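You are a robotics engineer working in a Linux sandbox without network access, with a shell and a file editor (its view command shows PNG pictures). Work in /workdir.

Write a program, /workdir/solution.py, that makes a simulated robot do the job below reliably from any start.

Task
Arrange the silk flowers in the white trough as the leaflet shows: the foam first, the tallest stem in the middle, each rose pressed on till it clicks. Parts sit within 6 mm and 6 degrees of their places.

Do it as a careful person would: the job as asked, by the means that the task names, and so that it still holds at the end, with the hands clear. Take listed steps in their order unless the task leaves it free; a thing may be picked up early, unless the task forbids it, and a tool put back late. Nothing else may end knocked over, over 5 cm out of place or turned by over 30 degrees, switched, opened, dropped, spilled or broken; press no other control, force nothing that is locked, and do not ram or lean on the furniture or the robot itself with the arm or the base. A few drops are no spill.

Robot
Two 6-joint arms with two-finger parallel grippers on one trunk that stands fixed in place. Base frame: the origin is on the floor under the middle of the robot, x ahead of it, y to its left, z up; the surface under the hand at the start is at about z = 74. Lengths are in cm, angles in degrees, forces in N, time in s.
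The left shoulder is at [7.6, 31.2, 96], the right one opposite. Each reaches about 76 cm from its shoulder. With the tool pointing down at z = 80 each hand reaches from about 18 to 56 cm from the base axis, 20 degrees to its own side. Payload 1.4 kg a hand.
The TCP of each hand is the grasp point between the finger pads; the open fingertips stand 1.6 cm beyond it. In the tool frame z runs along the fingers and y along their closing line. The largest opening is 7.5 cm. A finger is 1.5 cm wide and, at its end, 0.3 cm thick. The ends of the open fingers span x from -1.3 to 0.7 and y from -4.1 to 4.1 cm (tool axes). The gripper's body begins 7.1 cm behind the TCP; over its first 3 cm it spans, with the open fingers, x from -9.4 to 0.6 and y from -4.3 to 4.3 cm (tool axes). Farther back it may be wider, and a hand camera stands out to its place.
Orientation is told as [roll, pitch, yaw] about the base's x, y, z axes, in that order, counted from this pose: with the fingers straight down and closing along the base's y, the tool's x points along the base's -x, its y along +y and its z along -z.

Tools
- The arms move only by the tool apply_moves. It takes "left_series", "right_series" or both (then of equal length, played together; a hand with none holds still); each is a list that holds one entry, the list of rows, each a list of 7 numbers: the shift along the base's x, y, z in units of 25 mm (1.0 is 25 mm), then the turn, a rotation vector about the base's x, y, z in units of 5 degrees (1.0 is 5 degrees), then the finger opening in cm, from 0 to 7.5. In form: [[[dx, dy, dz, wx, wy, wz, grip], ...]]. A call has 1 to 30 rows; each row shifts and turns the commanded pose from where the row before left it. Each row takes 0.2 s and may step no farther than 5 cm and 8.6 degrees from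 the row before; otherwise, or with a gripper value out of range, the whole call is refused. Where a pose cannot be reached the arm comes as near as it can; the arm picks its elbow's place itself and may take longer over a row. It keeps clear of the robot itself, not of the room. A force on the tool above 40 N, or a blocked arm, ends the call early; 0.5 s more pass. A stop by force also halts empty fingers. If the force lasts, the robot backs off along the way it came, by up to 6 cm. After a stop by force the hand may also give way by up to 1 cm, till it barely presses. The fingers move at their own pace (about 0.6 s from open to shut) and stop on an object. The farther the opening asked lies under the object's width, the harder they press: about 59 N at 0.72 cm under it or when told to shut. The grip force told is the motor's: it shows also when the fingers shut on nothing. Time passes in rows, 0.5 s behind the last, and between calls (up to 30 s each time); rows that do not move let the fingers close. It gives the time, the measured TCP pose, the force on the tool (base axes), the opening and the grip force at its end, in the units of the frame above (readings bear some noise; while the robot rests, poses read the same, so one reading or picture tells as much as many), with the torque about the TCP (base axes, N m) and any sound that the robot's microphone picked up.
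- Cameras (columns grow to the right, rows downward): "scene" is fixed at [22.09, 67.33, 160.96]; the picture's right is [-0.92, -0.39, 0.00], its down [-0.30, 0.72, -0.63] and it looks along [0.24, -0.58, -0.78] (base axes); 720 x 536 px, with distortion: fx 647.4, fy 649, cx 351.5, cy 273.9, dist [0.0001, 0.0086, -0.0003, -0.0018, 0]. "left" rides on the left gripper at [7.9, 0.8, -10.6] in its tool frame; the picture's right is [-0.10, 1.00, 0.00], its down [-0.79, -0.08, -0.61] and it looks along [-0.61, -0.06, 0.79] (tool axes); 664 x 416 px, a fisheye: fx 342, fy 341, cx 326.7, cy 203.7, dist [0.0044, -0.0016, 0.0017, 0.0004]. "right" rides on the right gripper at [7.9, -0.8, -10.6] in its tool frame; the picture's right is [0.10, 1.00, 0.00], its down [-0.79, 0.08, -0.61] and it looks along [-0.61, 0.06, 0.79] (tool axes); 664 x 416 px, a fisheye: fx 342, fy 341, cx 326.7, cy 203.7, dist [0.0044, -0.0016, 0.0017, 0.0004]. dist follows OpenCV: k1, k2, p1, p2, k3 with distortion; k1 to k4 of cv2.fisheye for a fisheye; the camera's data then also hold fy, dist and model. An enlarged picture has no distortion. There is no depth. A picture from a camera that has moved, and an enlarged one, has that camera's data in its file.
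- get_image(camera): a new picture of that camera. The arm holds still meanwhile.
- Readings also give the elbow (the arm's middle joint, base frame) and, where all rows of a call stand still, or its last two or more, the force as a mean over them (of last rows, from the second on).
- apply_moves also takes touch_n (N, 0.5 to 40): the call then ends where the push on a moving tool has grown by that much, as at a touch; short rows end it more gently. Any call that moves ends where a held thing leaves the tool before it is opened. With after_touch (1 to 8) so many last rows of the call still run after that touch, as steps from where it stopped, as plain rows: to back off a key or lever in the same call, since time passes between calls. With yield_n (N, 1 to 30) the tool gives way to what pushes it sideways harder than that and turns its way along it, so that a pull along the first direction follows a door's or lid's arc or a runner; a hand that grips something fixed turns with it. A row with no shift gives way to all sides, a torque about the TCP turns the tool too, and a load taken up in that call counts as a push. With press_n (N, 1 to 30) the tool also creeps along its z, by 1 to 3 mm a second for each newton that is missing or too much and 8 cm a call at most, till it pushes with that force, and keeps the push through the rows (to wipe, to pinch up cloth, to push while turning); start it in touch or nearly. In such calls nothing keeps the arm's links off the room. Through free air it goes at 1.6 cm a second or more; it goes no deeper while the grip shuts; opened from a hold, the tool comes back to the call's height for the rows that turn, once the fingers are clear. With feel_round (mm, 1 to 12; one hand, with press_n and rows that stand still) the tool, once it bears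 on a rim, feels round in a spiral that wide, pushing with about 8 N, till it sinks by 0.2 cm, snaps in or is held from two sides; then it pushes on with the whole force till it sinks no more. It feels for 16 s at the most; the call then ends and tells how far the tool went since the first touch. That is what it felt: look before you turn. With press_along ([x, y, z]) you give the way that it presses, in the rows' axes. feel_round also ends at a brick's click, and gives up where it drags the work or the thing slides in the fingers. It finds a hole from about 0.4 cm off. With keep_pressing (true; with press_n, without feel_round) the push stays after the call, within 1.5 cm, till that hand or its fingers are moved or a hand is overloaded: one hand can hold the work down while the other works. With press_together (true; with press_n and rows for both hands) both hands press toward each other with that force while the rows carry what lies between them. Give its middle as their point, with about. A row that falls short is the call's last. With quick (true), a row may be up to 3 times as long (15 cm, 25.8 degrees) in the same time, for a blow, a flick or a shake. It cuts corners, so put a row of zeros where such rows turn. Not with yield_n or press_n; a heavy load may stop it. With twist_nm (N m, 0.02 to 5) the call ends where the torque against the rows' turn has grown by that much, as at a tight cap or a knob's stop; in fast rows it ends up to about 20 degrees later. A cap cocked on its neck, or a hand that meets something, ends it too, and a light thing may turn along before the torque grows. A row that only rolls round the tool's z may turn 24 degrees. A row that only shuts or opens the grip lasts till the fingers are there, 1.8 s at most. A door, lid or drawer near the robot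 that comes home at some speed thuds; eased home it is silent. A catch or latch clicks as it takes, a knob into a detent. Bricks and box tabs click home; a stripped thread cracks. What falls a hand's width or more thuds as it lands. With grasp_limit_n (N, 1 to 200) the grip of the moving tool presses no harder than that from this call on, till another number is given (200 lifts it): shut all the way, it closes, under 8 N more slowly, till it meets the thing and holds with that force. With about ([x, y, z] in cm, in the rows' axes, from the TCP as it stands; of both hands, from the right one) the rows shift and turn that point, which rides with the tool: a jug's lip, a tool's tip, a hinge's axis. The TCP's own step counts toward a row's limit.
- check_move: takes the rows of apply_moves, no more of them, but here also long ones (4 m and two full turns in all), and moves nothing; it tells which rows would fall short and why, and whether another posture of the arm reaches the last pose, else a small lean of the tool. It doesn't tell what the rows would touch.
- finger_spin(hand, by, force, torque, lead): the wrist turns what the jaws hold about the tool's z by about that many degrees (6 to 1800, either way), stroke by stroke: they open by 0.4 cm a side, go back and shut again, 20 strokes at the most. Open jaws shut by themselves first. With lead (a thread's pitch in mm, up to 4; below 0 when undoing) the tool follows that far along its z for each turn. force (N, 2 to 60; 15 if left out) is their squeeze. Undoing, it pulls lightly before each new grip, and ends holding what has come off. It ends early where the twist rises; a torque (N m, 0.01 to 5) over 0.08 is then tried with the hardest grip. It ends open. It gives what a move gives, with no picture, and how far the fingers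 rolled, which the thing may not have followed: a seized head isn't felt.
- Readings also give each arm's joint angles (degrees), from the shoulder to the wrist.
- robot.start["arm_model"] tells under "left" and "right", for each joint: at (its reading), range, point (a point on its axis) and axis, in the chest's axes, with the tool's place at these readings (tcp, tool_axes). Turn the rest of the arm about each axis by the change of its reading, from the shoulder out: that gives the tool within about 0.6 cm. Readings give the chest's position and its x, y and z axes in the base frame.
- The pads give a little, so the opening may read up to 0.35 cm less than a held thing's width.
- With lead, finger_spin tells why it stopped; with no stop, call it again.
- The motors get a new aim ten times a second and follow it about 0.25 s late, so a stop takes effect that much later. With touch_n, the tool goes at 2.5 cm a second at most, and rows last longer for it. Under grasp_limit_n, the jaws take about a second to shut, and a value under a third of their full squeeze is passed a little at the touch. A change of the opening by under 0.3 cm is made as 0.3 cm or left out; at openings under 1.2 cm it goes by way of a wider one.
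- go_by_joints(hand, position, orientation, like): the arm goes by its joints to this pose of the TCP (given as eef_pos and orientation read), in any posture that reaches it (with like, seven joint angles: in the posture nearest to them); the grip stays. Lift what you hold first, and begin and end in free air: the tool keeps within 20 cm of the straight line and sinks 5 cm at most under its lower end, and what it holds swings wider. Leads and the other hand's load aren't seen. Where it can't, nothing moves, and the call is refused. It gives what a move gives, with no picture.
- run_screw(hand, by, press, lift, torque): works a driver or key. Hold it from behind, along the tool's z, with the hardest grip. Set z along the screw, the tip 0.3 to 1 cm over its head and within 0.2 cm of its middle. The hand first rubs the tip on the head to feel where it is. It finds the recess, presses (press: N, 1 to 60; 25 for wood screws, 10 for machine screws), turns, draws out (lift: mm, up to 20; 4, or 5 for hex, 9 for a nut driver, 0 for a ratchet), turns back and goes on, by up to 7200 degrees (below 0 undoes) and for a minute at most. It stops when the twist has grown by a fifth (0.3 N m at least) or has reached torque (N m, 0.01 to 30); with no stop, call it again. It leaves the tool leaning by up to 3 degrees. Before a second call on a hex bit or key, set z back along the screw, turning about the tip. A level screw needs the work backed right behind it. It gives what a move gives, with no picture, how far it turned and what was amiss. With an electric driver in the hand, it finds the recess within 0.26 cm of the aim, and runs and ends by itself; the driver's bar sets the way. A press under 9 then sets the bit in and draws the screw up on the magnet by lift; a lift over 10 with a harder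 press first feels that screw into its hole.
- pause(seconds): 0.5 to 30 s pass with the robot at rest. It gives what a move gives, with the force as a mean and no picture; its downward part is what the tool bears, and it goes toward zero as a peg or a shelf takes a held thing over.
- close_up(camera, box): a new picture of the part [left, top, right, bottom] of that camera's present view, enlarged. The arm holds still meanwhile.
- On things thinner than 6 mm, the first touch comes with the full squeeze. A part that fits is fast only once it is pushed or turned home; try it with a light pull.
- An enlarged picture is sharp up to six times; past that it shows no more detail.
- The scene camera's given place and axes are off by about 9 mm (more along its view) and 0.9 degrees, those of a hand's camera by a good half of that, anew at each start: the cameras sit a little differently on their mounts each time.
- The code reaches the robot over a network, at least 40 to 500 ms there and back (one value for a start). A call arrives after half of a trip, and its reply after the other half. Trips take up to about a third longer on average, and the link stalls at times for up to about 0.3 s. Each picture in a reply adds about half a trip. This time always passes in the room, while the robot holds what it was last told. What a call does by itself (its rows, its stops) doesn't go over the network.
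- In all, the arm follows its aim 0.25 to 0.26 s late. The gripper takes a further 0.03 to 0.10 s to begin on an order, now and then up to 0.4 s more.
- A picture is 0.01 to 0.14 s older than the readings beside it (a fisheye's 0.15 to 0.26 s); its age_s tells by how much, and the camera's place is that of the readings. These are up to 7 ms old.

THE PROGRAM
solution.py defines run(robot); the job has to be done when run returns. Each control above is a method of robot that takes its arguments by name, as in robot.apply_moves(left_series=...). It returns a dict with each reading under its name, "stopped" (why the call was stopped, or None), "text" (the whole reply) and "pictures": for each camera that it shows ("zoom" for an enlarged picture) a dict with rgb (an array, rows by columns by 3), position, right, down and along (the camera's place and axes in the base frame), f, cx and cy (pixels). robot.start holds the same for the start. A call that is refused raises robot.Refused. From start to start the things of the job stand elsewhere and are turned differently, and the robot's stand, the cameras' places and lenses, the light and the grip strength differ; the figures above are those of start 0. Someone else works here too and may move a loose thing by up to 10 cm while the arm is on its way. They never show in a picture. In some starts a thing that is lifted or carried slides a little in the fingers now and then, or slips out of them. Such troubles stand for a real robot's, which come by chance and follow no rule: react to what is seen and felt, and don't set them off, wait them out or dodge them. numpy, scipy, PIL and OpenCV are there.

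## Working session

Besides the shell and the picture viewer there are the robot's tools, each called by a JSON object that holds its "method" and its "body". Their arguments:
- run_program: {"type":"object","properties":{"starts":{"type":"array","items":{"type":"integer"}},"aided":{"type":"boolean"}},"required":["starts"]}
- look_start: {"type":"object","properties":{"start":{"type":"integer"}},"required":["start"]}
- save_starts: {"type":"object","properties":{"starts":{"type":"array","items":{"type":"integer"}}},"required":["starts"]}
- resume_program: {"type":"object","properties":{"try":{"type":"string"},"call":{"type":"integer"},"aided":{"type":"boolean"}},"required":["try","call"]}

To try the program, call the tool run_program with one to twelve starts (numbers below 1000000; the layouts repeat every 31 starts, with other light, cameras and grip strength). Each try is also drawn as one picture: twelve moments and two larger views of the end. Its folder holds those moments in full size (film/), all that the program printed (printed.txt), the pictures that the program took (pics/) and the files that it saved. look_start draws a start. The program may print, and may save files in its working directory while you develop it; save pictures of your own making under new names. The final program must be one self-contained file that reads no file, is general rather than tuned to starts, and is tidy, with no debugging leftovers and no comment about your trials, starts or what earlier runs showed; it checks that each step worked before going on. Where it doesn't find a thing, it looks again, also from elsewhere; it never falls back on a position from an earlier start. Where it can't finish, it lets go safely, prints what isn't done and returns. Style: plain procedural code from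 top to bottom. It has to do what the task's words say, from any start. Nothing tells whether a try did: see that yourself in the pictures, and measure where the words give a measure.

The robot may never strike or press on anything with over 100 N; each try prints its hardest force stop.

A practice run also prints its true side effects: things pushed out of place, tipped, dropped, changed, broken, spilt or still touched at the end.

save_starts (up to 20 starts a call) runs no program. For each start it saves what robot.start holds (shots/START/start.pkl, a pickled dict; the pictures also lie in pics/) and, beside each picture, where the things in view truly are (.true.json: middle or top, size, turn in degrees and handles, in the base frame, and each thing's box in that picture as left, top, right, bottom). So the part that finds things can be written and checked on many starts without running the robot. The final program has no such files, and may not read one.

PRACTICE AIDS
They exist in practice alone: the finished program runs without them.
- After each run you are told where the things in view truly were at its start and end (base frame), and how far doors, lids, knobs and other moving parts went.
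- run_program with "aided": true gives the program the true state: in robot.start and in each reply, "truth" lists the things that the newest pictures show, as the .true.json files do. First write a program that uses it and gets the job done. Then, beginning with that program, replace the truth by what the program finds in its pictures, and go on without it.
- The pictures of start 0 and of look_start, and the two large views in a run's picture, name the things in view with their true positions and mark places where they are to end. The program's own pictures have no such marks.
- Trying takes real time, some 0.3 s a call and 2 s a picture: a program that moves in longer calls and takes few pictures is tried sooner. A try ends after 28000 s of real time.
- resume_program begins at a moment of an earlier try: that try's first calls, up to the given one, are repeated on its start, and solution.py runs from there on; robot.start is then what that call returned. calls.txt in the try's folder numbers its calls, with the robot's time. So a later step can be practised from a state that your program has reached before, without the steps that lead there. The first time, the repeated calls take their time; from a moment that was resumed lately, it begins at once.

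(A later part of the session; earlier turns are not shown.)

```bash
cd /workdir && cat src/a_head.py src/b_shapes.py src/c_vision.py
```

```text
"""Arrange the silk flowers in the trough as the leaflet shows. Lengths are in cm."""
import heapq
from types import SimpleNamespace

import cv2
import numpy as np
from scipy.optimize import linear_sum_assignment
from scipy.spatial import ConvexHull
from scipy.spatial.transform import Rotation

UP = np.array([0.0, 0.0, 1.0])
TABLE = 74.0
RANDOM = np.random.default_rng(0)


# ---------------------------------------------------------------- poses (4 x 4 matrices)

def unit(v):
    return v / (np.linalg.norm(v, axis=-1, keepdims=True) + 1e-12)


def frame(position=(0, 0, 0), rotation=np.eye(3)):
    pose = np.eye(4)
    pose[:3, :3], pose[:3, 3] = rotation, position
    return pose


def turn(degrees):
    """The rotation matrix of a rotation vector."""
    return Rotation.from_rotvec(np.asarray(degrees, float), degrees=True).as_matrix()


def turn_of(rotation):
    return Rotation.from_matrix(rotation[:3, :3]).as_rotvec(degrees=True)


def turn_about(point, degrees):
    rotation = turn(degrees)
    return frame(point - rotation @ point, rotation)


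def turn_between(a, b):
    """The shortest rotation vector that takes direction a to direction b."""
    axis = np.cross(a, b)
    return unit(axis) * np.degrees(np.arctan2(np.linalg.norm(axis), a @ b))


def inverse(pose):
    return frame(-pose[:3, 3] @ pose[:3, :3], pose[:3, :3].T)


def apply(pose, points):
    return np.asarray(points, float) @ pose[:3, :3].T + pose[:3, 3]


def on_table(x, y, yaw):
    return frame((x, y, TABLE), turn((0, 0, yaw)))


def heading(v):
    return np.degrees(np.arctan2(v[1], v[0]))


def towards(azimuth):
    return np.array([np.cos(np.radians(azimuth)), np.sin(np.radians(azimuth)), 0.0])


def facing(pose):
    """The azimuth towards which the tool is turned."""
    return heading(np.cross(pose[:3, 1], UP))


def tool_pose(position, azimuth, tilt):
    """The tool with its fingers swung up by tilt from straight down, towards azimuth."""
    return frame(position, turn((0, 0, azimuth)) @ turn((0, -tilt, 0)) @ np.diag([-1.0, 1.0, -1.0]))


# ---------------------------------------------------------------- shapes (lists of convex pieces)

def piece(points, colour=None):
    """A convex piece. One with a colour is sought in pictures; any other only hides things and is in the way."""
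    points = np.asarray(points, float)
    hull = ConvexHull(points)
    edges = np.array([(*np.delete(corners, k), face, other)
                      for face, (corners, others) in enumerate(zip(hull.simplices, hull.neighbors))
                      for k, other in enumerate(others) if face < other])
    return SimpleNamespace(points=points, planes=hull.equations, edges=edges, colour=colour, sought=bool(colour))


def placed(pose, shape, plain=False):
    """The shape moved to a pose; a plain one is not sought."""
    moved = []
    for p in shape:
        normals = p.planes[:, :3] @ pose[:3, :3].T
        planes = np.c_[normals, p.planes[:, 3] - normals @ pose[:3, 3]]
        moved.append(SimpleNamespace(points=apply(pose, p.points), planes=planes, edges=p.edges,
                                     colour=p.colour, sought=p.sought and not plain))
    return moved


def corners(shape, pose):
    return apply(pose, np.vstack([p.points for p in shape]))


def lathe(profile, colour=None, at=(0, 0), sides=20):
    """A round piece from (radius, height) pairs."""
    angles = np.arange(sides) * 2 * np.pi / sides
    return piece([(at[0] + r * np.cos(a), at[1] + r * np.sin(a), z) for r, z in profile for a in angles], colour)


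def slab(length, width, low, high, corner, colour=None, bevel=0.0):
    """An upright box with rounded corners and bevelled rims."""
    arc = np.radians([0, 30, 60, 90])
    levels = [(bevel, low), (0, low + bevel), (0, high - bevel), (bevel, high)]
    return piece([(sx * (length / 2 - corner + (corner - inset) * np.cos(a)),
                   sy * (width / 2 - corner + (corner - inset) * np.sin(a)), z)
                  for inset, z in levels for sx in (-1, 1) for sy in (-1, 1) for a in arc], colour)


def box(xs, ys, zs, colour=None):
    return piece([(x, y, z) for x in xs for y in ys for z in zs], colour)


def stem_shape(length):
    """A stem from its foot up: shaft, knob and pin."""
    return [lathe([(0.2, 0), (0.29, 0.2), (0.29, length - 2.8)], "stem"),
            lathe([(0.29, length - 2.9), (0.63, length - 2.1), (0.63, length - 0.9)], "green"),
            lathe([(0.25, length - 0.9), (0.25, length)], sides=6)]


def rose_shape(colour):
    """A rose from its foot up: socket, sepals and bloom."""
    return [lathe([(0.58, 0), (0.625, 0.05), (0.625, 1.2)], "green"),
            lathe([(0.7, 0.95), (1.7, 1.2), (1.7, 1.8)], sides=10),
            lathe([(1.0, 1.7), (1.9, 2.9), (1.8, 3.3), (0.6, 4.0)], colour, sides=10)]


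def gripper_shape(opening):
    """The hand in its tool frame, a little larger than it is."""
    shape = [box((-9.4, 0.9), (-5, 5), (-10, -6.5)), box((-8, -0.5), (-3.5, 3.5), (-26, -10)),
             box((-1, 9.3), (-2.2, 2.2), (-13, -9.3))]
    root = [(0.7, -1, 0.9), (-3, -1, 0.7)]
    for side in (-1, 1):
        for corners in (root + [(0.7, 1.75, 0.35), (-0.6, 1.75, 0.35)],
                        root + [(0.7, -7, 3.6), (-9.4, -7, 3.6), (-9.4, -5.3, 2)]):
            shape.append(piece([(x, side * (opening / 2 + y), z) for x, z, thick in corners for y in (-0.05, thick)]))
    return shape


def fingertips_shape(opening):
    """The exact ends of the fingers in the tool frame; a plain block hides their cut."""
    corners = [(0.6, 1.6, 0.27), (-0.47, 1.6, 0.27), (0.6, -0.9, 0.72), (-2.67, -0.9, 0.45)]
    shape = []
    for side in (-1, 1):
        shape.append(piece([(x, side * (opening / 2 + y), z) for x, z, thick in corners for y in (0, thick)], "dark"))
        shape.append(box((-6, 0.9), (side * (opening / 2 - 1), side * (opening / 2 + 2)), (-4, -0.7)))
    return shape


SOCKET = rose_shape(None)

FOAM_WIDTH, FOAM_HEIGHT, DEPTH = 5.4, 6.62, 3.55
HOLES = (-13.2, -9.2, -4.6, 0.0, 4.6, 9.2, 13.2)
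FOAM = [slab(29.2, FOAM_WIDTH, 0, FOAM_HEIGHT, 0.4, "foam")] + [
    lathe([(0.825, FOAM_HEIGHT), (0.825, FOAM_HEIGHT + 0.02)], "white", (x, 0), 12) for x in HOLES]

RIM, FLOOR = 5.7, 0.67
TROUGH = [slab(30.8, 7.0, 0, RIM, 0.8, "white", 0.29)] + [
    box((-14.6, 14.6), (side * 3.5, side * 3.52), (z - 0.11, z + 0.11), "stripe") for side in (-1, 1) for z in (1.27, 4.48)]

SPRIG_LENGTH = 12.9
LEAVES = lathe([(0.6, 6.4), (2.0, 7.0), (1.7, 9.5), (0.9, SPRIG_LENGTH)], "foam", sides=8)
SPRIG = [lathe([(0.2, 0), (0.265, 0.2), (0.265, 7.0)], "stem")] + placed(np.eye(4), [LEAVES], plain=True)

SEAT = 1.3
TUBES = ((7.5, 4.5), (0, 4.5), (-7.5, 4.5), (3.75, -0.5), (-3.75, -0.5), (7.5, -5.5), (-7.5, -5.5))
STEM_STAND = [slab(20, 15.6, 0, 1.2, 0.2, "wood", 0.13)] + [lathe([(1.05, 1.2), (1.05, 4.15)], "wood", at) for at in TUBES]

CUPS = ((-3.5, -3.5), (3.5, -3.5), (-7, 4), (0, 4), (7, 4))
ROSE_STAND = [slab(20, 14, 0, 1.2, 0.2, "wood", 0.13)] + [lathe([(1.28, 1.2), (1.28, 2.1)], "wood", at) for at in CUPS]


# ---------------------------------------------------------------- pictures

def project(view, points):
    """Pixel places of points; points behind the camera land far outside the picture."""
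    x, y, z = np.moveaxis((points - view.pose[:3, 3]) @ view.pose[:3, :3], -1, 0)
    k = view.dist
    if view.model == "fisheye":
        r = np.hypot(x, y) + 1e-9
        t = np.arctan2(r, z)
        t2 = t * t
        scale = t * (1 + t2 * (k[0] + t2 * (k[1] + t2 * (k[2] + t2 * k[3])))) / r
    else:
        scale = 1 / np.maximum(z, 1e-3)
        if k is not None:
            r2 = np.minimum((x * x + y * y) * scale * scale, 1.0)
            scale = scale * (1 + r2 * (k[0] + r2 * k[1]))
    return np.stack([view.cx + view.f * x * scale, view.cy + view.fy * y * scale], -1)


def in_picture(view, pixels, margin=1):
    height, width = view.rgb.shape[:2]
    return np.all((pixels >= margin) & (pixels <= (width - 1 - margin, height - 1 - margin)), -1)


def sample(image, pixels):
    return cv2.remap(image, pixels.astype(np.float32), None, cv2.INTER_LINEAR, borderMode=cv2.BORDER_REPLICATE)


def likeness(rgb, colour):
    """How well white-balanced pixels match a named colour, from 0 to 1."""
    def above(value, limit, softness):
        return np.clip(0.5 + (value - limit) / (2 * softness), 0, 1)

    logs = np.log(rgb + 4)
    red, yellow, light = logs[..., 0] - logs[..., 1], logs[..., 1] - logs[..., 2], logs[..., 1]
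    green = above(-red, 0.13, 0.08)
    if colour == "green":
        return green * above(yellow, 0.05, 0.1)
    if colour == "foam":
        return green * above(yellow, 0.05, 0.1) * above(-yellow, -0.62, 0.1)
    if colour == "stem":
        return green * above(yellow, 0.56, 0.12)
    if colour == "white":
        return above(-np.abs(red - 0.04), -0.15, 0.07) * above(-np.abs(yellow - 0.03), -0.24, 0.07) * above(light, 3.8, 0.3)
    if colour == "wood":
        return above(red, 0.04, 0.06) * above(yellow - red + 0.07 * (light - 4.4), 0.075, 0.075) * above(yellow, 0.2, 0.08)
    if colour == "stripe":
        return above(cv2.morphologyEx(light, cv2.MORPH_BLACKHAT, np.ones((1, 13))), 0.14, 0.08)
    if colour == "blue":
        return above(-yellow, 0.25, 0.12)
    if colour == "pink":
        return above(red - yellow, 0.5, 0.2)
    return above(-light, -4.1, 0.6)


def first_hit(shape, eye, points):
    """On the line from eye through each point: how far (cm) beyond the point a piece is first met, and its index."""
    distance, sights = np.linalg.norm(points - eye, axis=1), unit(points - eye)
    depth, which = np.full(len(points), np.inf), np.full(len(points), -1)
    for k, p in enumerate(shape):
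        middle = p.points.mean(0)
        spread = np.sum((p.points - middle) ** 2, 1).max()
        near = np.flatnonzero(np.sum((middle - eye) ** 2) - (sights @ (middle - eye)) ** 2 < spread)
        if len(near):
            gap, rate = -(p.planes[:, :3] @ eye + p.planes[:, 3]), sights[near] @ p.planes[:, :3].T
            t = gap / np.where(np.abs(rate) < 1e-12, 1e-12, rate)
            enter = np.where(rate < 0, t, 0).max(1)
            hit = (enter > 0) & (enter < np.minimum(np.where(rate >= 0, t, np.inf).min(1), depth[near]))
            depth[near[hit]], which[near[hit]] = enter[hit], k
    return depth - distance, which


def blocked(shape, eye, points, slack=0.15):
    """Which points lie behind a piece of the shape, seen from eye."""
    return first_hit(shape, eye, points)[0] < -slack


def outline(shape, eye, pitch):
    """Points about pitch radians apart on the sought pieces' outlines as seen from eye, each with
    its outward direction, its piece's index and its share of a full step."""
    rows = []
    for index, p in enumerate(shape):
        if not p.sought:
            continue
        front = p.planes[:, :3] @ eye + p.planes[:, 3] > 0
        edges = p.edges[front[p.edges[:, 2]] != front[p.edges[:, 3]]]
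        a, b = p.points[edges[:, 0]], p.points[edges[:, 1]]
        normal = np.cross(unit(a - eye), unit(b - eye))
        steps = np.linalg.norm(normal, axis=1) / pitch
        outward = unit(normal) * np.sign(normal @ (eye - p.points.mean(0)))[:, None]
        counts = np.ceil(steps).astype(int)
        edge = np.repeat(np.arange(len(edges)), counts)
        along = (np.arange(len(edge)) - (np.cumsum(counts) - counts)[edge] + 0.5) / counts[edge]
        rows.append(np.c_[a[edge] + (b - a)[edge] * along[:, None], outward[edge],
                          np.full(len(edge), index), steps[edge] / counts[edge]])
    rows = np.vstack(rows)
    return rows[:, :3], rows[:, 3:6], rows[:, 6].astype(int), rows[:, 7]


def open_outline(view, shape):
    """The points of a placed shape's outline that nothing hides and that stand out from what is behind
    them, each with its outward direction, colour, share of a full step and the size of a pixel there."""
    eye = view.pose[:3, 3]
    points, outward, index, share = outline(shape, eye, 7 / view.f)
    pixel = np.linalg.norm(points - eye, axis=1) / view.f
    scene = shape + view.cover
    colours = np.array([p.colour or "none" for p in scene] + ["none"])
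    kinds, sought = np.where(colours == "stem", "green", colours), np.array([p.sought for p in scene] + [True])
    depth, behind = first_hit(scene, eye, points + outward * pixel[:, None] * 2)
    keep = (kinds[behind] != kinds[index]) & (depth > np.where(sought[behind], -0.6, 0.3))
    keep &= (kinds[index] != "stripe") | (view.model != "fisheye")
    keep[keep] = ~blocked(scene, eye, points[keep] + outward[keep] * 0.001)
    rivals = [p for p in view.cover if p.colour in ("stem", "green")]
    for inward in (0.15, 0.4):
        keep[keep] = (kinds[index[keep]] != "green") | (first_hit(rivals, eye, points[keep] - outward[keep] * inward)[1] < 0)
    colours = np.where((kinds[index] == "green") & (kinds[behind] == "foam"), "stem", colours[index])
    return [a[keep] for a in (points, outward, colours, share, pixel)]


def colour_steps(rgb, colour, width):
    """How sharply a colour ends at each place along rows of pixels. A stem's green also stands out a little from other greens."""
    sums = np.cumsum(likeness(rgb, colour), 1) / width
    step = 2 * sums[:, width:-width] - sums[:, :-2 * width] - sums[:, 2 * width:]
    return np.maximum(step, 0.6 * colour_steps(rgb, "stem", width)) if colour == "green" else step


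def find_edges(view, shape, span):
    """Looks up to span pixels to both sides of a placed shape's outline for the edge of its colour."""
    eye = view.pose[:3, 3]
    rim = open_outline(view, shape)
    points, outward, colours, share, pixel = (a[in_picture(view, project(view, rim[0]), 4)] for a in rim)
    shift, clear = np.zeros(len(points)), np.zeros(len(points))
    if len(points):
        width = int(np.clip(span // 3, 3, 6))
        offsets = np.arange(-span - width, span + width + 1.0)
        across = points[:, None] + outward[:, None] * (pixel[:, None] * offsets)[..., None]
        along = np.cross(outward, unit(points - eye))[:, None] * pixel[:, None, None]
        rgb = np.mean([sample(view.rgb, project(view, across + k * along)) for k in (-1.5, 0, 1.5)], 0)
        step = np.zeros((len(points), 2 * span + 1))
        for colour in set(colours):
            step[colours == colour] = colour_steps(rgb[colours == colour], colour, width)
        best = np.argmax(step * (1 - 0.4 * (offsets[width:-width] / span) ** 2), 1)
        row = np.arange(len(points))
        clear = np.clip((step[row, best] - 0.25) / 0.3, 0, 1)
        near = np.clip(best[:, None] + width + np.arange(-2, 4), 0, len(offsets) - 1)
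        ramp = rgb[row[:, None], near]
        change = np.maximum(np.einsum("nkc,nc->nk", np.diff(ramp, axis=1), ramp[:, -1] - ramp[:, 0]), 0) ** 2 + 1e-9
        shift = offsets[best + width] + 0.5 + change @ np.arange(-2, 3) / change.sum(1)
    return SimpleNamespace(points=points, outward=outward, share=share, pixel=pixel, shift=shift, clear=clear)


def quality_of(edges):
    """The share of an outline that lies on edges: the mean of that overall and of that in the worst direction."""
    found = edges.share * edges.clear * (np.abs(edges.shift) < 3)
    spread = [(edges.outward.T * weights) @ edges.outward + 1.5 * np.eye(3) for weights in (edges.share, found)]
    overall = found.sum() / max(edges.share.sum(), 10)
    return (overall + min(overall, np.linalg.eigvals(np.linalg.solve(*spread)).real.min())) / 2


def fit(views, shape, pose, slack, spans=(24, 16, 10, 6, 5, 5), pivot=(0, 0, 0)):
    """Moves a shape until its outline lies on the edges in the views. slack tells how far the pose may
    be off along (cm) and about (degrees) its own axes. Gives the pose and its quality in the
    worst view."""
    stiffness = np.diag(1 / np.r_[slack[:3], np.radians(slack[3:])] ** 2)
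    total = np.zeros(6)
    for span in spans:
        found = [find_edges(view, placed(pose, shape), span) for view in views]
        centre, axes = apply(pose, pivot), pose[:3, :3]
        rows = np.vstack([np.c_[e.outward @ axes, np.cross(e.points - centre, e.outward) @ axes] / e.pixel[:, None]
                          for e in found])
        shift = np.concatenate([e.shift for e in found])
        trust = np.concatenate([e.share * e.clear for e in found])
        move = np.zeros(6)
        for scale in span * np.array([1, 0.6, 0.4, 0.3, 0.3, 0.3]):
            weight = trust / (1 + ((shift - rows @ move) / scale) ** 2) ** 2 / (2 * scale) ** 2
            move = np.linalg.solve(rows.T * weight @ rows + stiffness, rows.T * weight @ shift - stiffness @ total)
        total += move
        pose = frame(axes @ move[:3]) @ turn_about(centre, axes @ np.degrees(move[3:])) @ pose
    return pose, min(map(quality_of, found))


def sweep(views, shape, pose, slack, count):
    """Poses, shifted by about slack along their own axes, at which the outline of a shape lies best on
    edges of its colours; each of them well apart from the others in the views."""
    draws = RANDOM.normal(size=(12000, 3)) * 1.3
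    shifts = draws * slack[:3] @ pose[:3, :3].T
    scores, moves = -0.01 * np.sum(draws ** 2, 1), []
    for view in views:
        points, outward, colours, share, pixel = open_outline(view, placed(pose, shape))
        near = in_picture(view, project(view, points), -100)
        if not near.any():
            return []
        middle = points[near].mean(0)
        moves.append(project(view, middle + shifts) - project(view, middle))
        weights = share / np.sqrt((outward @ outward.T) ** 8 @ share + 3)
        for colour in set(colours[near]) - {"stripe"}:
            match = cv2.GaussianBlur(likeness(view.rgb, colour), (0, 0), 2.5)
            mine = near & (colours == colour)
            for side in (-1, 1):
                pixels = project(view, points[mine] + side * 4 * pixel[mine, None] * outward[mine]) + moves[-1][:, None]
                scores -= side * sample(match, pixels) @ weights[mine] / weights[near].sum()
    moves, poses = np.hstack(moves), []
    for _ in range(count):
        best = scores.argmax()
        poses.append(frame(shifts[best]) @ pose)
        scores[np.linalg.norm(moves - moves[best], axis=1) < 12] = -np.inf
    return poses


def best_fit(views, shape, pose, slack, enough=0.85, pivot=(0, 0, 0), tries=5):
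    """Like fit, but while the quality is not enough it tries again from farther out and from the best
    shifted poses. Of two fits that are about as good it takes the one nearer to the given pose."""
    def merit(result):
        return result[1] - 0.015 * np.sum(((apply(inverse(pose) @ result[0], pivot) - pivot) / slack[:3]) ** 2)

    best = fit(views, shape, pose, slack, pivot=pivot)
    if merit(best) < enough:
        best = max(best, fit(views, shape, pose, slack, (60, 40, 24, 16, 10, 6, 5, 5), pivot), key=merit)
    if merit(best) < enough and tries:
        centre = frame(apply(pose, pivot) - apply(best[0], pivot)) @ best[0] if best[1] > 0.3 else pose
        for start in sweep(views, shape, centre, slack, tries):
            best = max(best, fit(views, shape, start, slack, (16, 10, 6, 5, 5), pivot), key=merit)
            if merit(best) >= enough:
                break
    return best


def probes(shape, eye):
    """Points of a shape that should show a colour (weight above 0) or should not (below 0)."""
    distance = np.linalg.norm(eye)
    rim, outward, index, share = outline(shape, eye, 1.5 / distance)
    middles = np.array([p.points.mean(0) for p in shape])[index]
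    colours = np.array([shape[i].colour for i in index])
    chosen = RANDOM.random(len(rim)) < share + 0.1
    rim, outward, index, middles, colours = (a[chosen] for a in (rim, outward, index, middles, colours))
    inner = rim - outward * np.minimum(np.sum((rim - middles) * outward, 1), RANDOM.uniform(0.4, 2, len(rim)))[:, None]
    outer = rim + outward * RANDOM.uniform(0.5, 2, (len(rim), 1))
    groups = []
    for colour in sorted(set(colours) - {"stripe"}):
        mine = colours == colour
        others = [p for p in shape if p.colour != colour or not p.sought]
        inside = inner[mine][~blocked(others, eye, rim[mine] - 0.3 * outward[mine], 0.5)]
        outside = outer[mine][first_hit([p for p in shape if p.colour == colour], eye, outer[mine])[1] < 0]
        groups.append((colour, np.r_[inside, outside], np.r_[np.ones(len(inside)), -np.ones(len(outside))]))
    return groups


def search(view, shape, guess, reach, swing, lean=3.0):
    """The pose at which an upright shape best matches the colours in the view, within reach (cm) and
    swing (degrees) of the guess; lean is how far (degrees) the camera may be askew."""
    eye = view.pose[:3, 3]
    distance = np.linalg.norm(guess[:3, 3] - eye)
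    maps = {p.colour: likeness(view.rgb, p.colour) for p in shape if p.sought}

    def score(poses, groups, blur):
        total = 0
        for colour, points, weights in groups:
            if len(points):
                pixels = project(view, points @ poses[:, :3, :3].transpose(0, 2, 1) + poses[:, None, :3, 3])
                total = total + np.where(in_picture(view, pixels), sample(blur[colour], pixels), 0.5 + 0.25 * weights) @ weights
        return total / sum((weights > 0).sum() for _, _, weights in groups)

    def blurred(cm):
        return {colour: cv2.GaussianBlur(m, (0, 0), cm * view.f / distance) for colour, m in maps.items()}

    coarse, fine = blurred(0.7), blurred(0.25)
    grid = np.arange(-reach, reach + 0.1, 1.5)
    shifts = np.array([frame((x, y, 0)) for x in grid for y in grid])
    starts = []
    for yaw in np.arange(-swing, swing + 0.1, 7.5):
        pose = guess @ frame(rotation=turn((0, 0, yaw)))
        values = score(shifts @ pose, probes(shape, apply(inverse(pose), eye)), coarse)
        starts.append((values.max(), shifts[values.argmax()] @ pose))
    results = []
    for _, pose in sorted(starts, key=lambda s: -s[0])[:3]:
        groups = probes(shape, apply(inverse(pose), eye))
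        mean, spread = np.zeros(6), np.diag([0.8, 0.8, 0.4 * lean, lean, lean, 4.0]) ** 2
        for k in range(10):
            tries = RANDOM.multivariate_normal(mean, spread, 300)
            poses = np.tile(pose, (len(tries), 1, 1))
            poses[:, :3, :3] = turn(tries[:, 3:]) @ pose[:3, :3]
            poses[:, :3, 3] += tries[:, :3] * (1, 1, 0) + tries[:, 2:3] * unit(eye - pose[:3, 3])
            values = score(poses, groups, coarse if k < 3 else fine) - 0.004 * np.sum(tries[:, 3:5] ** 2, 1) / lean ** 2
            elite = tries[np.argsort(-values)[:30]]
            mean, spread = elite.mean(0), 0.8 * np.cov(elite.T) + 0.3 * spread
        results.append((values.max(), poses[values.argmax()]))
    value, pose = max(results, key=lambda r: r[0])
    return pose, value
```

```bash
cd /workdir && cat src/d_motion.py src/e_world.py
```

```text
# ---------------------------------------------------------------- the arms

OVERREACH = -7


class Trouble(Exception):
    """A step did not work."""


def read_pose(reading, name):
    rotation = Rotation.from_euler("xyz", reading[name + "_orientation"], degrees=True).as_matrix()
    return frame(reading[name + "_eef_pos"], rotation @ np.diag([-1.0, 1.0, -1.0]))


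def camera_pose(picture):
    axes = np.array([picture["right"], picture["down"], picture["along"]]).T
    return frame(picture["position"], Rotation.from_matrix(axes).as_matrix())


def make_hand(robot, name, things):
    """A hand's state. offset and askew take its read pose to its true one; mount is its camera in
    the tool frame; whim is how many degrees it varies its lookouts, so that a new try differs from the last."""
    picture = robot.start["pictures"][name]
    read = read_pose(robot.start, name)
    grey = np.median(picture["rgb"][-20:-4, 230:430].reshape(-1, 3), 0)
    mount = inverse(read) @ camera_pose(picture)
    return SimpleNamespace(robot=robot, name=name, side=1 if name == "left" else -1, reply=robot.start, read=read,
                           base=np.array(robot.start["arm_model"][name]["point"][0]) * (1, 1, 0),
                           grip=7.5, width=robot.start[name + "_width"], offset=np.zeros(3), askew=np.eye(3),
                           told_mount=mount, mount=mount, white=np.float32(grey / grey[1]), lens=picture,
                           errors=[], things=things, other=None, whim=0.0)


def tool(hand):
    return frame(hand.read[:3, 3] + hand.offset, hand.read[:3, :3] @ hand.askew)


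def correct(hand, pose):
    """Takes note of where the tool truly is."""
    hand.offset, hand.askew = pose[:3, 3] - hand.read[:3, 3], hand.read[:3, :3].T @ pose[:3, :3]
    hand.errors.append((pose, hand.offset, hand.askew))


def recall(hand, goal):
    """The errors (offset, askew) that the arm last showed in the posture nearest to a pose."""
    if not hand.errors:
        return hand.offset, hand.askew
    poses = np.array([pose for pose, _, _ in hand.errors])
    unlike = np.linalg.norm((poses - goal)[:, :3] * (13.5, 13.5, 13.5, 1), axis=(1, 2))
    return hand.errors[np.argmin(unlike - 0.1 * np.arange(len(poses)))][1:]


def outward(hand, point):
    """The azimuth from the arm's base to a point."""
    return heading(point - hand.base)


def as_read(pose, offset, askew):
    """What an arm with these errors reads when its tool is at a pose."""
    return frame(pose[:3, 3] - offset, pose[:3, :3] @ askew.T)


def reach_margin(hand, pose):
    return joint_margin(hand, as_read(pose, *recall(hand, pose)))


def joint_margin(hand, pose):
    """About how many degrees the joints keep from their ends, and the elbow from nearly straight, at a read pose."""
    wrist = apply(pose, (-4.4, 0, -16.6))
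    plane = turn((0, 0, outward(hand, wrist)))
    axes, (radial, _, height) = plane.T @ pose[:3, :3], (wrist - hand.base) @ plane
    yaw, pitch = np.arcsin(np.clip(axes[1, 2], -1, 1)), np.arctan2(-axes[2, 2], axes[0, 2])
    roll = np.arctan2(-axes[1, 0], axes[1, 1])
    ahead, above = radial - 2 - 7.4 * np.cos(pitch), height - 96 + 7.4 * np.sin(pitch)
    span, upper, fore = np.hypot(ahead, above), 26.4, 25.2
    if span >= upper + fore:
        return 10 * (upper + fore - span) - 25
    bend = np.degrees(np.arccos((span ** 2 - upper ** 2 - fore ** 2) / (2 * upper * fore)))
    shoulder = np.degrees(np.arctan2(ahead, above) - np.arccos((span ** 2 + upper ** 2 - fore ** 2) / (2 * span * upper)))
    elbow = bend + 13.8
    wrist_pitch = np.degrees(pitch) + 90 - shoulder - elbow
    return min(bend - 25, 172 - elbow, shoulder + 85, 86 - abs(wrist_pitch), 80 - np.degrees(abs(yaw)),
               115 - np.degrees(abs(roll)))


def note(hand, reply):
    for h in (hand, hand.other):
        h.reply, h.read, h.width = reply, read_pose(reply, h.name), reply[h.name + "_width"]


def series(hand, rows):
    """Rows of shift (cm) and turn (degrees) in the robot's units."""
    return {hand.name + "_series": [[[*map(float, row / (2.5, 2.5, 2.5, 5, 5, 5)), float(hand.grip)] for row in rows]]}


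def objection(hand, legs):
    """Why the arm cannot make the shifts and turns (its limits, the robot itself); None if it can."""
    text = hand.robot.check_move(**series(hand, legs))["text"]
    return text if "fall short" in text else None


def play(hand, rows, **options):
    """Plays rows of shift and turn. Tells why the arm stopped early, if it did."""
    for k in range(0, len(rows), 30):
        note(hand, hand.robot.apply_moves(**series(hand, rows[k:k + 30]), **options))
        if hand.reply["stopped"]:
            return hand.reply["stopped"]
    return None


def between(start, end):
    """The shift and turn from one pose to another."""
    return np.r_[end[:3, 3] - start[:3, 3], turn_of(end @ inverse(start))]


def rows_of(step, pace):
    """Rows that make a shift and turn, pace cm at a time."""
    count = int(max(np.linalg.norm(step[:3]) / pace, np.linalg.norm(step[3:]) / min(2.5 * pace, 8)) + 1)
    return [step / count] * count


def drive(hand, legs, pace=3.0):
    """Makes shifts and turns in free air, one after the other."""
    stopped = play(hand, [row for leg in legs for row in rows_of(leg, pace)] + [np.zeros(6)])
    if stopped:
        raise Trouble(f"the {hand.name} hand was stopped on its way ({stopped})")


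def move(hand, *poses, pace=3.0):
    """Moves through free air by way of the poses."""
    drive(hand, [between(a, b) for a, b in zip((tool(hand), *poses), poses)], pace)


def settle(hand, pose, within=0.08, pivot=(0, 0, 0)):
    """Works off what the soft joints fall short of a pose, as measured at a point of the tool frame."""
    for _ in range(6):
        now = tool(hand)
        if np.linalg.norm(apply(pose, pivot) - apply(now, pivot)) < within and np.linalg.norm(turn_of(pose @ inverse(now))) < 0.8:
            break
        move(hand, pose, pace=1.0)


def open_to(hand, opening):
    hand.grip = opening
    play(hand, [np.zeros(6)] * 3)


def shut(hand, force):
    hand.grip = 0
    for _ in range(5):
        before = hand.width
        play(hand, [np.zeros(6)] * 4, grasp_limit_n=force)
        if abs(hand.width - before) < 0.05:
            break


def raised(pose, cm):
    return frame(UP * cm) @ pose


# ---------------------------------------------------------------- the things and the room between them

def cloud_of(shape, pitch):
    """Points about pitch cm apart on the edges of a shape."""
    ends = np.vstack([p.points[p.edges[:, :2]] for p in shape])
    cloud = np.vstack([np.linspace(a, b, int(np.linalg.norm(b - a) / pitch) + 2) for a, b in ends])
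    return cloud[np.unique(np.round(cloud * 1.5 / pitch), axis=0, return_index=True)[1]]


def make_thing(name, shape, local, on=None, grip=0.0, width=0.0):
    """A thing at the pose local on another thing, in a hand, or (on is None) in the base frame.
    grip is the height at which it is held, width how wide it is there; origin tells where it was taken from."""
    return SimpleNamespace(name=name, shape=shape, cloud=cloud_of(shape, 0.6), local=local, on=on, doubt=None,
                           grip=grip, width=width, origin=None)


def where(thing):
    if thing is None:
        return np.eye(4)
    return tool(thing) if hasattr(thing, "robot") else where(thing.on) @ thing.local


def attach(thing, on, pose):
    thing.on, thing.local = on, inverse(where(on)) @ pose


def rides_on(thing, carrier):
    return thing is carrier or (getattr(thing, "on", None) is not None and rides_on(thing.on, carrier))


def held(thing):
    return hasattr(thing.on, "robot")


def whole(thing, things, sought=None):
    """A thing's shape with all that rides on it; that only hides parts of it, but for the rider named sought."""
    shape = list(thing.shape)
    for part in things:
        if part.on is thing:
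            shape += placed(part.local, whole(part, things), plain=part.name != sought)
    return shape


def arm_shape(hand):
    """The hand with its wrist and forearm, where they are."""
    wrist, elbow = apply(tool(hand), (-4.4, 0, -16.6)), np.array(hand.reply[hand.name + "_elbow"])
    ball = 5.0 * unit(np.array([(x, y, z) for x in (-1, 0, 1) for y in (-1, 0, 1) for z in (-1, 0, 1) if x or y or z]))
    return placed(tool(hand), gripper_shape(hand.width)) + [piece(np.r_[wrist + ball, elbow + ball])]


def obstacles(hand, *ignored):
    """Points on everything that a hand has to keep clear of."""
    clouds = [apply(where(t), t.cloud) for t in hand.things
              if not any(rides_on(t, carrier) for carrier in (hand, *ignored))]
    return np.vstack(clouds + [cloud_of(arm_shape(hand.other), 1.5)])


def clearance(shape, pose, points):
    """How far a shape at a pose keeps from the points and the table, at least."""
    points = apply(inverse(pose), points)
    least = min(5.0, corners(shape, pose)[:, 2].min() - TABLE)
    for p in shape:
        near = points[np.all((points > p.points.min(0) - least) & (points < p.points.max(0) + least), 1)]
        if len(near):
            least = min(least, (near @ p.planes[:, :3].T + p.planes[:, 3]).max(1).min())
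    return least


def loaded(hand):
    """The hand's shape with what it holds."""
    return gripper_shape(hand.width) + [p for t in hand.things if t.on is hand for p in placed(t.local, t.shape)]


def path(start, end):
    poses = [start]
    for row in rows_of(between(start, end), 2.0):
        poses.append(frame(poses[-1][:3, 3] + row[:3], turn(row[3:]) @ poses[-1][:3, :3]))
    return poses


def clear_of(hand, pose, height, back, unwind):
    """A pose taken up to a height, back towards the arm's base, and by a share round to the arm's own direction."""
    azimuth = outward(hand, pose[:3, 3])
    swing = (azimuth - facing(pose) + 180) % 360 - 180
    shift = UP * max(0, height - pose[2, 3]) - back * towards(azimuth)
    return frame(pose[:3, 3] + shift, turn(UP * swing * unwind) @ pose[:3, :3])


def route_to(hand, goal):
    """Three shifts and turns that take the hand to a goal, over or round whatever stands in between; or None.
    The second allows for the errors that the arm shows at the goal."""
    start, body, points = tool(hand), loaded(hand), obstacles(hand)
    errors = recall(hand, goal)
    wanted = min(3.0, clearance(body, start, points) - 0.2, clearance(body, goal, points) - 0.2)
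    supple = np.clip(min(joint_margin(hand, hand.read), reach_margin(hand, goal)) - 1, 0, 8)
    ways = [(rise, back, unwind) for rise in (0, 3, 6, 10, 15, 20, 26) for back in (0, 7, 14) for unwind in (0, 0.6)]

    def routes():
        tight = []
        for rise, back, unwind in sorted(ways, key=lambda way: way[0] + 0.6 * way[1] + 12 * way[2]):
            a, b = (clear_of(hand, p, min(start[2, 3], goal[2, 3]) + rise, back, unwind) for p in (start, goal))
            across = as_read(a, hand.offset, hand.askew), as_read(b, *errors)
            legs = [between(start, a), between(*across), between(b, goal)]
            merit = min(joint_margin(hand, p) - supple for p in path(*across)) / 5
            if merit > -2:
                merit = min(merit, min(clearance(body, p, points) for p in path(a, b)) - 2.5,
                            min(clearance(body, p, points) for p in path(start, a) + path(b, goal)) - wanted)
            if merit >= 0:
                yield legs
            elif merit > -2:
                tight.append((merit, legs))
        print('   tight routes', sorted(float(round(t[0], 1)) for t in tight)[::-1][:4])  #dbg
        yield from (legs for _, legs in sorted(tight, key=lambda route: -route[0]))

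    for legs in routes() if reach_margin(hand, goal) > OVERREACH else ():
        why = objection(hand, legs)
        if why is None:
            return legs
        if "(row 3" in why and "no clear posture" in why:
            break
    return None


def follow(hand, route, goal):
    hand.offset, hand.askew = recall(hand, goal)
    drive(hand, route)
    short = np.linalg.norm(tool(hand)[:3, 3] - goal[:3, 3])
    if short > 4:
        raise Trouble(f"the {hand.name} hand does not get to where it should")
    if short > 1.2:
        move(hand, goal)


def travel(hand, *goals):
    """Moves through free air to the first of the poses to which there is a way."""
    for goal in goals:
        route = route_to(hand, goal)
        if route:
            return follow(hand, route, goal)
    raise Trouble(f"the {hand.name} hand finds no free way")
```

```bash
cd /workdir && cat src/f_look.py src/h_run.py
```

```text
# ---------------------------------------------------------------- looking

def view_of(picture, pose, white):
    return SimpleNamespace(rgb=picture["rgb"].astype(np.float32) / white, pose=pose, f=picture["f"],
                           fy=picture.get("fy", picture["f"]), cx=picture["cx"], cy=picture["cy"],
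                           dist=picture.get("dist"), model=picture.get("model"), cover=[])


def white_of(rgb, rough):
    """The colour that white has in a picture: that of its brightest parts among those near a rough estimate."""
    pixels = rgb[::3, ::3].reshape(-1, 3) + 1.0
    tints = pixels / pixels[:, 1:2]
    pale = (np.abs(np.log(tints / rough)).max(1) < 0.2) & (pixels.max(1) < 250)
    if pale.mean() < 0.05:
        return rough
    return np.float32(np.median(tints[pale & (pixels[:, 1] >= np.percentile(pixels[pale, 1], 80))], 0) * (1, 1, 1.02))


def snap(hand, points=None, margin=18):
    """A picture from a hand's camera: the whole view, or enlarged round the points."""
    if points is None:
        picture = hand.robot.get_image(camera=hand.name)["pictures"][hand.name]
        hand.white = white_of(picture["rgb"], hand.white)
    else:
        lens = view_of(hand.lens, tool(hand) @ hand.mount, hand.white)
        size = np.array(lens.rgb.shape[1::-1])
        pixels = np.clip(project(lens, np.asarray(points)), 0, size)
        half = np.clip((pixels.max(0) - pixels.min(0)).max() / 2 + margin, 45, 207)
        middle = np.clip((pixels.max(0) + pixels.min(0)) / 2, half, size - half)
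        box = [int(c) for c in (*(middle - half), *(middle + half))]
        picture = hand.robot.close_up(camera=hand.name, box=box)["pictures"]["zoom"]
    hand.read = camera_pose(picture) @ inverse(hand.told_mount)
    return view_of(picture, tool(hand) @ hand.mount, hand.white)


def screened(view, hand, thing):
    """The view, with everything noted that may hide parts of the thing; for None, only the hands with their loads."""
    view.cover = placed(view.pose @ inverse(hand.mount), gripper_shape(hand.width))
    view.cover += arm_shape(hand.other)
    view.cover += [p for t in hand.things if (held(t) if thing is None else not rides_on(t, thing))
                   for p in placed(where(t), t.shape, plain=True)]
    return view


def calibrate(hand):
    """Finds how the camera sits on the hand, from the open fingertips against the far background."""
    tips = fingertips_shape(hand.width)
    best = (0, None)
    for azimuth, tilt in ((15, 62), (35, 70), (0, 75)):
        move(hand, tool_pose(hand.base + (30, 0, 104), hand.side * azimuth, tilt))
        view = snap(hand, corners([p for p in tips if p.colour], tool(hand)), 35)
        for nearer in (0, 1, -1, 2, -2):
            guess = frame(nearer * unit(view.pose[:3, 3] - tool(hand)[:3, 3])) @ tool(hand)
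            pose, quality = best_fit([view], tips, guess, (1, 1, 1, 0.1, 0.1, 3), 0.9)
            best = max(best, (quality, inverse(pose) @ view.pose), key=lambda b: b[0])
        if best[0] > 0.8:
            break
    if best[0] < 0.6:
        raise Trouble(f"the {hand.name} camera does not show the fingertips")
    hand.mount = best[1]


def anchor(hand, view, thing, pose):
    """A thing that stands on the table was seen at a pose. Shares the difference out between the
    thing's place and the hand's errors (a Kalman step), so that the hand and its view agree with it."""
    relative = inverse(tool(hand)) @ pose
    tcp, seen = hand.read[:3, 3], hand.read @ relative
    seen = turn_about(tcp, turn_between(seen[:3, 2], UP)) @ seen
    lever = np.r_[np.radians(np.cross(UP, seen[:3, 3] - tcp)[:2]), 1]
    noise = 3.0 ** 2 * np.outer(lever, lever) + np.diag([0.8, 0.8, 0.5]) ** 2
    state = np.r_[thing.local[:2, 3], heading(thing.local[:3, 0])]
    news = np.r_[seen[:2, 3], heading(seen[:3, 0])] - state
    news[2] = (news[2] + 180) % 360 - 180
    print('   anchor', hand.name, thing.name, news, 'none' if thing.doubt is None else round(news @ np.linalg.solve(thing.doubt + noise, news), 1))  #dbg
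    if thing.doubt is None or news @ np.linalg.solve(thing.doubt + noise, news) > 16:
        thing.doubt = np.eye(3) * 1e4
    gain = thing.doubt @ np.linalg.inv(thing.doubt + noise)
    thing.doubt = thing.doubt - gain @ thing.doubt
    x, y, yaw = state + gain @ news
    thing.local = frame((x, y, thing.local[2, 3]), turn((0, 0, yaw)))
    correct(hand, thing.local @ inverse(relative))
    view.pose = tool(hand) @ hand.mount


def sight(hand, thing, reach=6.0, swing=15.0):
    """Looks for a thing on the table from where the hand is. Gives the view, or None if it isn't seen."""
    shape, slack = whole(thing, hand.things, "trough"), (2, 2, 2, 5, 5, 5)
    view = screened(snap(hand), hand, thing)
    pose, quality = best_fit([view], shape, thing.local, slack, tries=0)
    if quality < 0.85:
        guess, _ = search(view, shape, thing.local, reach, swing)
        pose, quality = max((pose, quality), best_fit([view], shape, guess, slack, 0.8), key=lambda r: r[1])
    expected = np.linalg.norm(pose[:3, 3] - thing.local[:3, 3]) < 1.2
    if quality < (0.58 if expected else 0.7) or np.linalg.norm(turn_between(pose[:3, 2], UP)) > 12:
        return None
    anchor(hand, view, thing, pose)
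    return view


def confirm(hand, thing, needed=True):
    """Sees from where the hand is that a thing on the table still stands in its place.
    Unless that is needed, it is let pass if too little of the thing is in view."""
    place = thing.local[:3, 3]
    seen = sight(hand, thing, 12)
    if (needed and not seen) or np.linalg.norm(thing.local[:3, 3] - place) > 2.5:
        raise Trouble(f"the {thing.name} is not where it was")


def sight_stem(hand, stem, points):
    """An enlarged view of the points, with the hand anchored on the head of a standing stem; None if that isn't seen."""
    view = screened(snap(hand, points, 30), hand, None)
    head = stem.shape + [lathe([(1, -1), (1, stem.grip - 5)], sides=6)]
    head += [p for t in hand.things if t is not stem and not held(t)
             for p in placed(inverse(where(stem)) @ where(t), t.shape, plain=True)]
    pose, quality = best_fit([view], head, where(stem), (1, 1, 1, 1.5, 1.5, 0.01), 0.9, (0, 0, stem.grip))
    if quality < 0.6:
        return None
    view.pose = where(stem) @ inverse(pose) @ view.pose
    correct(hand, view.pose @ inverse(hand.mount))
    return view


def close_look(hand, thing, points, margin=18):
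    """An enlarged view of the points, with the hand anchored on a thing in it; None if that isn't seen."""
    view = screened(snap(hand, points, margin), hand, thing)
    pose, quality = best_fit([view], whole(thing, hand.things), thing.local, (1, 1, 1, 2, 2, 2), 0.85)
    if quality < 0.65:
        return None
    anchor(hand, view, thing, pose)
    return view


def view_pose(hand, point, azimuth, elevation, distance, lift=16):
    """The tool pose from which the camera sees a point, lift degrees clear of the fingertips."""
    pose = tool_pose((0, 0, 0), azimuth, 52.4 + lift - elevation)
    sight_line = towards(azimuth) * np.cos(np.radians(elevation)) - UP * np.sin(np.radians(elevation))
    return frame(point - sight_line * distance - apply(pose, hand.told_mount[:3, 3])) @ pose


def look_from(hand, points, azimuth, elevation, distance, screens=(), unlike=None):
    """Takes the hand to a free pose near the wished one from which its camera sees the points, past the
    things in screens and from well aside of the azimuth unlike. Gives the azimuth that it looks in."""
    middle = (points.max(0) + points.min(0)) / 2
    body, near = loaded(hand), obstacles(hand)
    other = arm_shape(hand.other) + [p for t in screens for p in placed(where(t), t.shape)]
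    lens = view_of(hand.lens, np.eye(4), hand.white)
    azimuth, elevation = (azimuth, elevation) + RANDOM.uniform(-1, 1, 2) * hand.whim
    queue = sorted((abs(a) / 8 + abs(e) / 8 + abs(d) / 4, False, azimuth + a, elevation + e, distance + d)
                   for a in range(-40, 41, 8) for e in (0, -8, 8, 16, -16) for d in (0, 4, -4, 8, 13, 18))
    barred = []
    while queue and len(barred) < 10:
        cost, weighed, *wish = heapq.heappop(queue)
        pose = view_pose(hand, middle, *wish)
        if not weighed:
            if (unlike is None or abs(wish[0] - unlike) > 22) and reach_margin(hand, pose) > 5 and clearance(body, pose, near) > 4:
                lens.pose = pose @ hand.mount
                seen = in_picture(lens, project(lens, points), 15) & ~blocked(other + placed(pose, body), lens.pose[:3, 3], points)
                heapq.heappush(queue, (cost + 12 * (1 - seen.mean()), True, *wish))
        elif all(np.linalg.norm(pose[:3, 3] - place) > 4.5 for place in barred):
            route = route_to(hand, pose)
            if route:
                print('   look', hand.name, np.round(wish), 'cost %.1f' % cost, len(barred))  #dbg
                follow(hand, route, pose)
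                return wish[0]
            barred.append(pose[:3, 3])
    raise Trouble(f"the {hand.name} hand finds no place to look from")


def locate(hand, thing):
    """Finds a thing on the table near its last known place, from one lookout after another.
    Where it stands well away from that place, a second look has to bear that out."""
    for swing, elevation, distance, reach in ((0, 50, 37, 9), (0, 60, 42, 15), (25, 55, 40, 15), (-25, 55, 40, 15), (0, 50, 36, 15)):
        place = thing.local[:3, 3]
        look_from(hand, apply(thing.local, thing.cloud[::20]), outward(hand, place) + swing, elevation, distance)
        view = sight(hand, thing, reach, 37.5)
        if view and np.linalg.norm(thing.local[:3, 3] - place) < 3:
            return view
    raise Trouble(f"the {thing.name} is not to be seen")


def stereo(hand, ground, points, sides, elevation, distance, screens=()):
    """Enlarged views of the points from two sides (azimuths), placed by the thing ground.
    The hand starts at the nearer lookout."""
    local = apply(inverse(ground.local), points)
    views, taken = [], None
    for azimuth in sorted(sides, key=lambda a: abs(a - facing(tool(hand)))):
        taken = look_from(hand, apply(ground.local, local), azimuth, elevation, distance, screens, taken)
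        view = close_look(hand, ground, apply(ground.local, local))
        if view is None:
            confirm(hand, ground)
            view = close_look(hand, ground, apply(ground.local, local))
        if view is None:
            raise Trouble(f"the {ground.name} is not seen well enough")
        views.append((view, inverse(ground.local) @ view.pose))
    for view, relative in views:
        view.pose = ground.local @ relative
    return [view for view, _ in views]


# ---------------------------------------------------------------- the job

def load_of(hand):
    return next((t for t in hand.things if t.on is hand), None)


def note_loss(hand):
    """If the fingers have shut on nothing, their load has slipped out. It is to be looked for where it was taken from."""
    load = load_of(hand)
    if load and hand.width < 0.3:
        print(f"The {load.name} has slipped out of the hand.")
        load.on, load.local, _ = load.origin


def put_back(hand):
    """Returns what a hand holds to the place that it was taken from, and lets go of it there."""
    load = load_of(hand)
    if load is None:
        return
    on, local, rise = load.origin
    place = where(on) @ local
    travel(hand, raised(place, rise) @ inverse(load.local))
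    hold(hand, load, raised(place, rise - 1.5))
    lower(hand, load, place)
    load.on, load.local = on, local
    let_go(hand, load)


def withdraw(hand):
    """Takes a hand away from the work: up with what it holds, or else open, back and out of the way."""
    note_loss(hand)
    points = obstacles(hand)
    if load_of(hand):
        for _ in range(8):
            above = raised(tool(hand), 1.0)
            if clearance(loaded(hand), tool(hand), points) > 1.5 or reach_margin(hand, above) < OVERREACH:
                break
            move(hand, above, pace=1.0)
        return
    if clearance(loaded(hand), tool(hand), points) < 1.5:
        open_to(hand, min(7.5, max(hand.grip, hand.width + 1.5)))
        back_off(hand, points)
    park(hand)


def attempt(hands, step, *arguments):
    """Does a step, beginning anew after any trouble. Tells whether it got done."""
    for k in range(6):
        try:
            for hand in hands:
                hand.whim = min(6.0 * k, 18.0)
                if k:
                    withdraw(hand)
            step(*arguments)
            return True
        except (Trouble, hands[0].robot.Refused) as trouble:
            print(f"Trouble: {trouble}.")
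    return False


def survey(left, right, stem_stand, rose_stand, roses):
    for hand, stand in ((left, stem_stand), (right, rose_stand)):
        calibrate(hand)
        view = locate(hand, stand)
    sort_roses(view, rose_stand, roses)


def set_foam(hand, foam, trough):
    if foam.on is None:
        locate(hand, foam)
        park(hand)
    locate(hand.other, trough)
    park(hand.other)
    if not held(foam) and not (foam.on is trough and is_down(foam)):
        take_foam(hand, foam, trough)
    if held(foam):
        put_foam(hand, foam, trough)
    check_foam(hand.other, foam, trough)


def set_stem(hand, stem, foam, hole):
    depth = DEPTH - 0.15 if "stem" in stem.name else 1.6
    if hand.whim:
        locate(hand.other, foam)
    park(hand.other)
    if not held(stem) and not is_planted(stem, foam):
        take_part(hand, stem, apply(foam.local, (hole, 0, FOAM_HEIGHT - depth)))
    if held(stem):
        put_stem(hand, stem, foam, hole, depth)
    check_stems(hand.other, [stem], foam)
    if not is_planted(stem, foam):
        raise Trouble(f"the {stem.name} is not down in its hole")


def set_rose(hand, rose, stem, foam):
    if hand.whim:
        locate(hand.other, foam)
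    park(hand.other)
    if rose.on is not stem and not held(rose):
        take_part(hand, rose, seat_of(stem))
    if held(rose):
        put_rose(hand, rose, stem, foam)
    check_stems(hand.other, [stem], foam)


def look_over(left, right, stems, roses, foam):
    """Sees that all stems are down in their holes, and stands up those that have come to lean."""
    limit = 0.35
    for rounds_left in (4, 3, 2, 1, 0):
        park(left)
        check_stems(right, stems, foam)
        leaning = [rose for rose in roses if droop(rose.on) > limit]
        if not leaning or not rounds_left:
            break
        for rose in leaning:
            hand = left if rose.on.local[0, 3] < -2 else right
            park(hand)
            straighten(hand, rose, rose.on, foam)
        limit += 0.035
    if not all(is_planted(stem, foam) for stem in stems) or max(droop(rose.on) for rose in roses) > 0.6:
        raise Trouble("not all stems stand as they should")


def plan(left, right, trough, foam, stem_stand, rose_stand, stems, roses):
    """The steps in the leaflet's order: what each is about, its function and its arguments."""
    holes = (0, 4.6, -4.6, 9.2, -9.2, 13.2, -13.2)
    planting = [(stem.name, set_stem, left, stem, foam, hole) for stem, hole in zip(stems, holes)]
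    pressing = [(rose.name, set_rose, right, rose, stems[k], foam) for rose, k in zip(roses, (3, 4, 1, 2, 0))]
    looking = ("check of the roses", look_over, left, right, stems[:5], roses, foam)
    return [("first look", survey, left, right, stem_stand, rose_stand, roses), ("foam", set_foam, left, foam, trough),
            *planting[:5], *pressing, looking, *planting[5:], looking]


def run(robot):
    trough, foam, stem_stand, rose_stand, stems, roses = made = make_things()
    things = [trough, foam, stem_stand, rose_stand, *stems, *roses]
    left, right = hands = make_hand(robot, "left", things), make_hand(robot, "right", things)
    left.other, right.other = right, left
    steps = plan(left, right, *made)
    while steps and attempt(hands, *steps[0][1:]):
        steps.pop(0)
    for hand in sorted(hands, key=lambda hand: load_of(hand) is not None):
        for step in (withdraw, put_back, withdraw):
            attempt([hand], step, hand)
    if steps:
        print("Not done: " + ", ".join(step[0] for step in steps) + ".")
    else:
        print("The flowers are arranged.")
```

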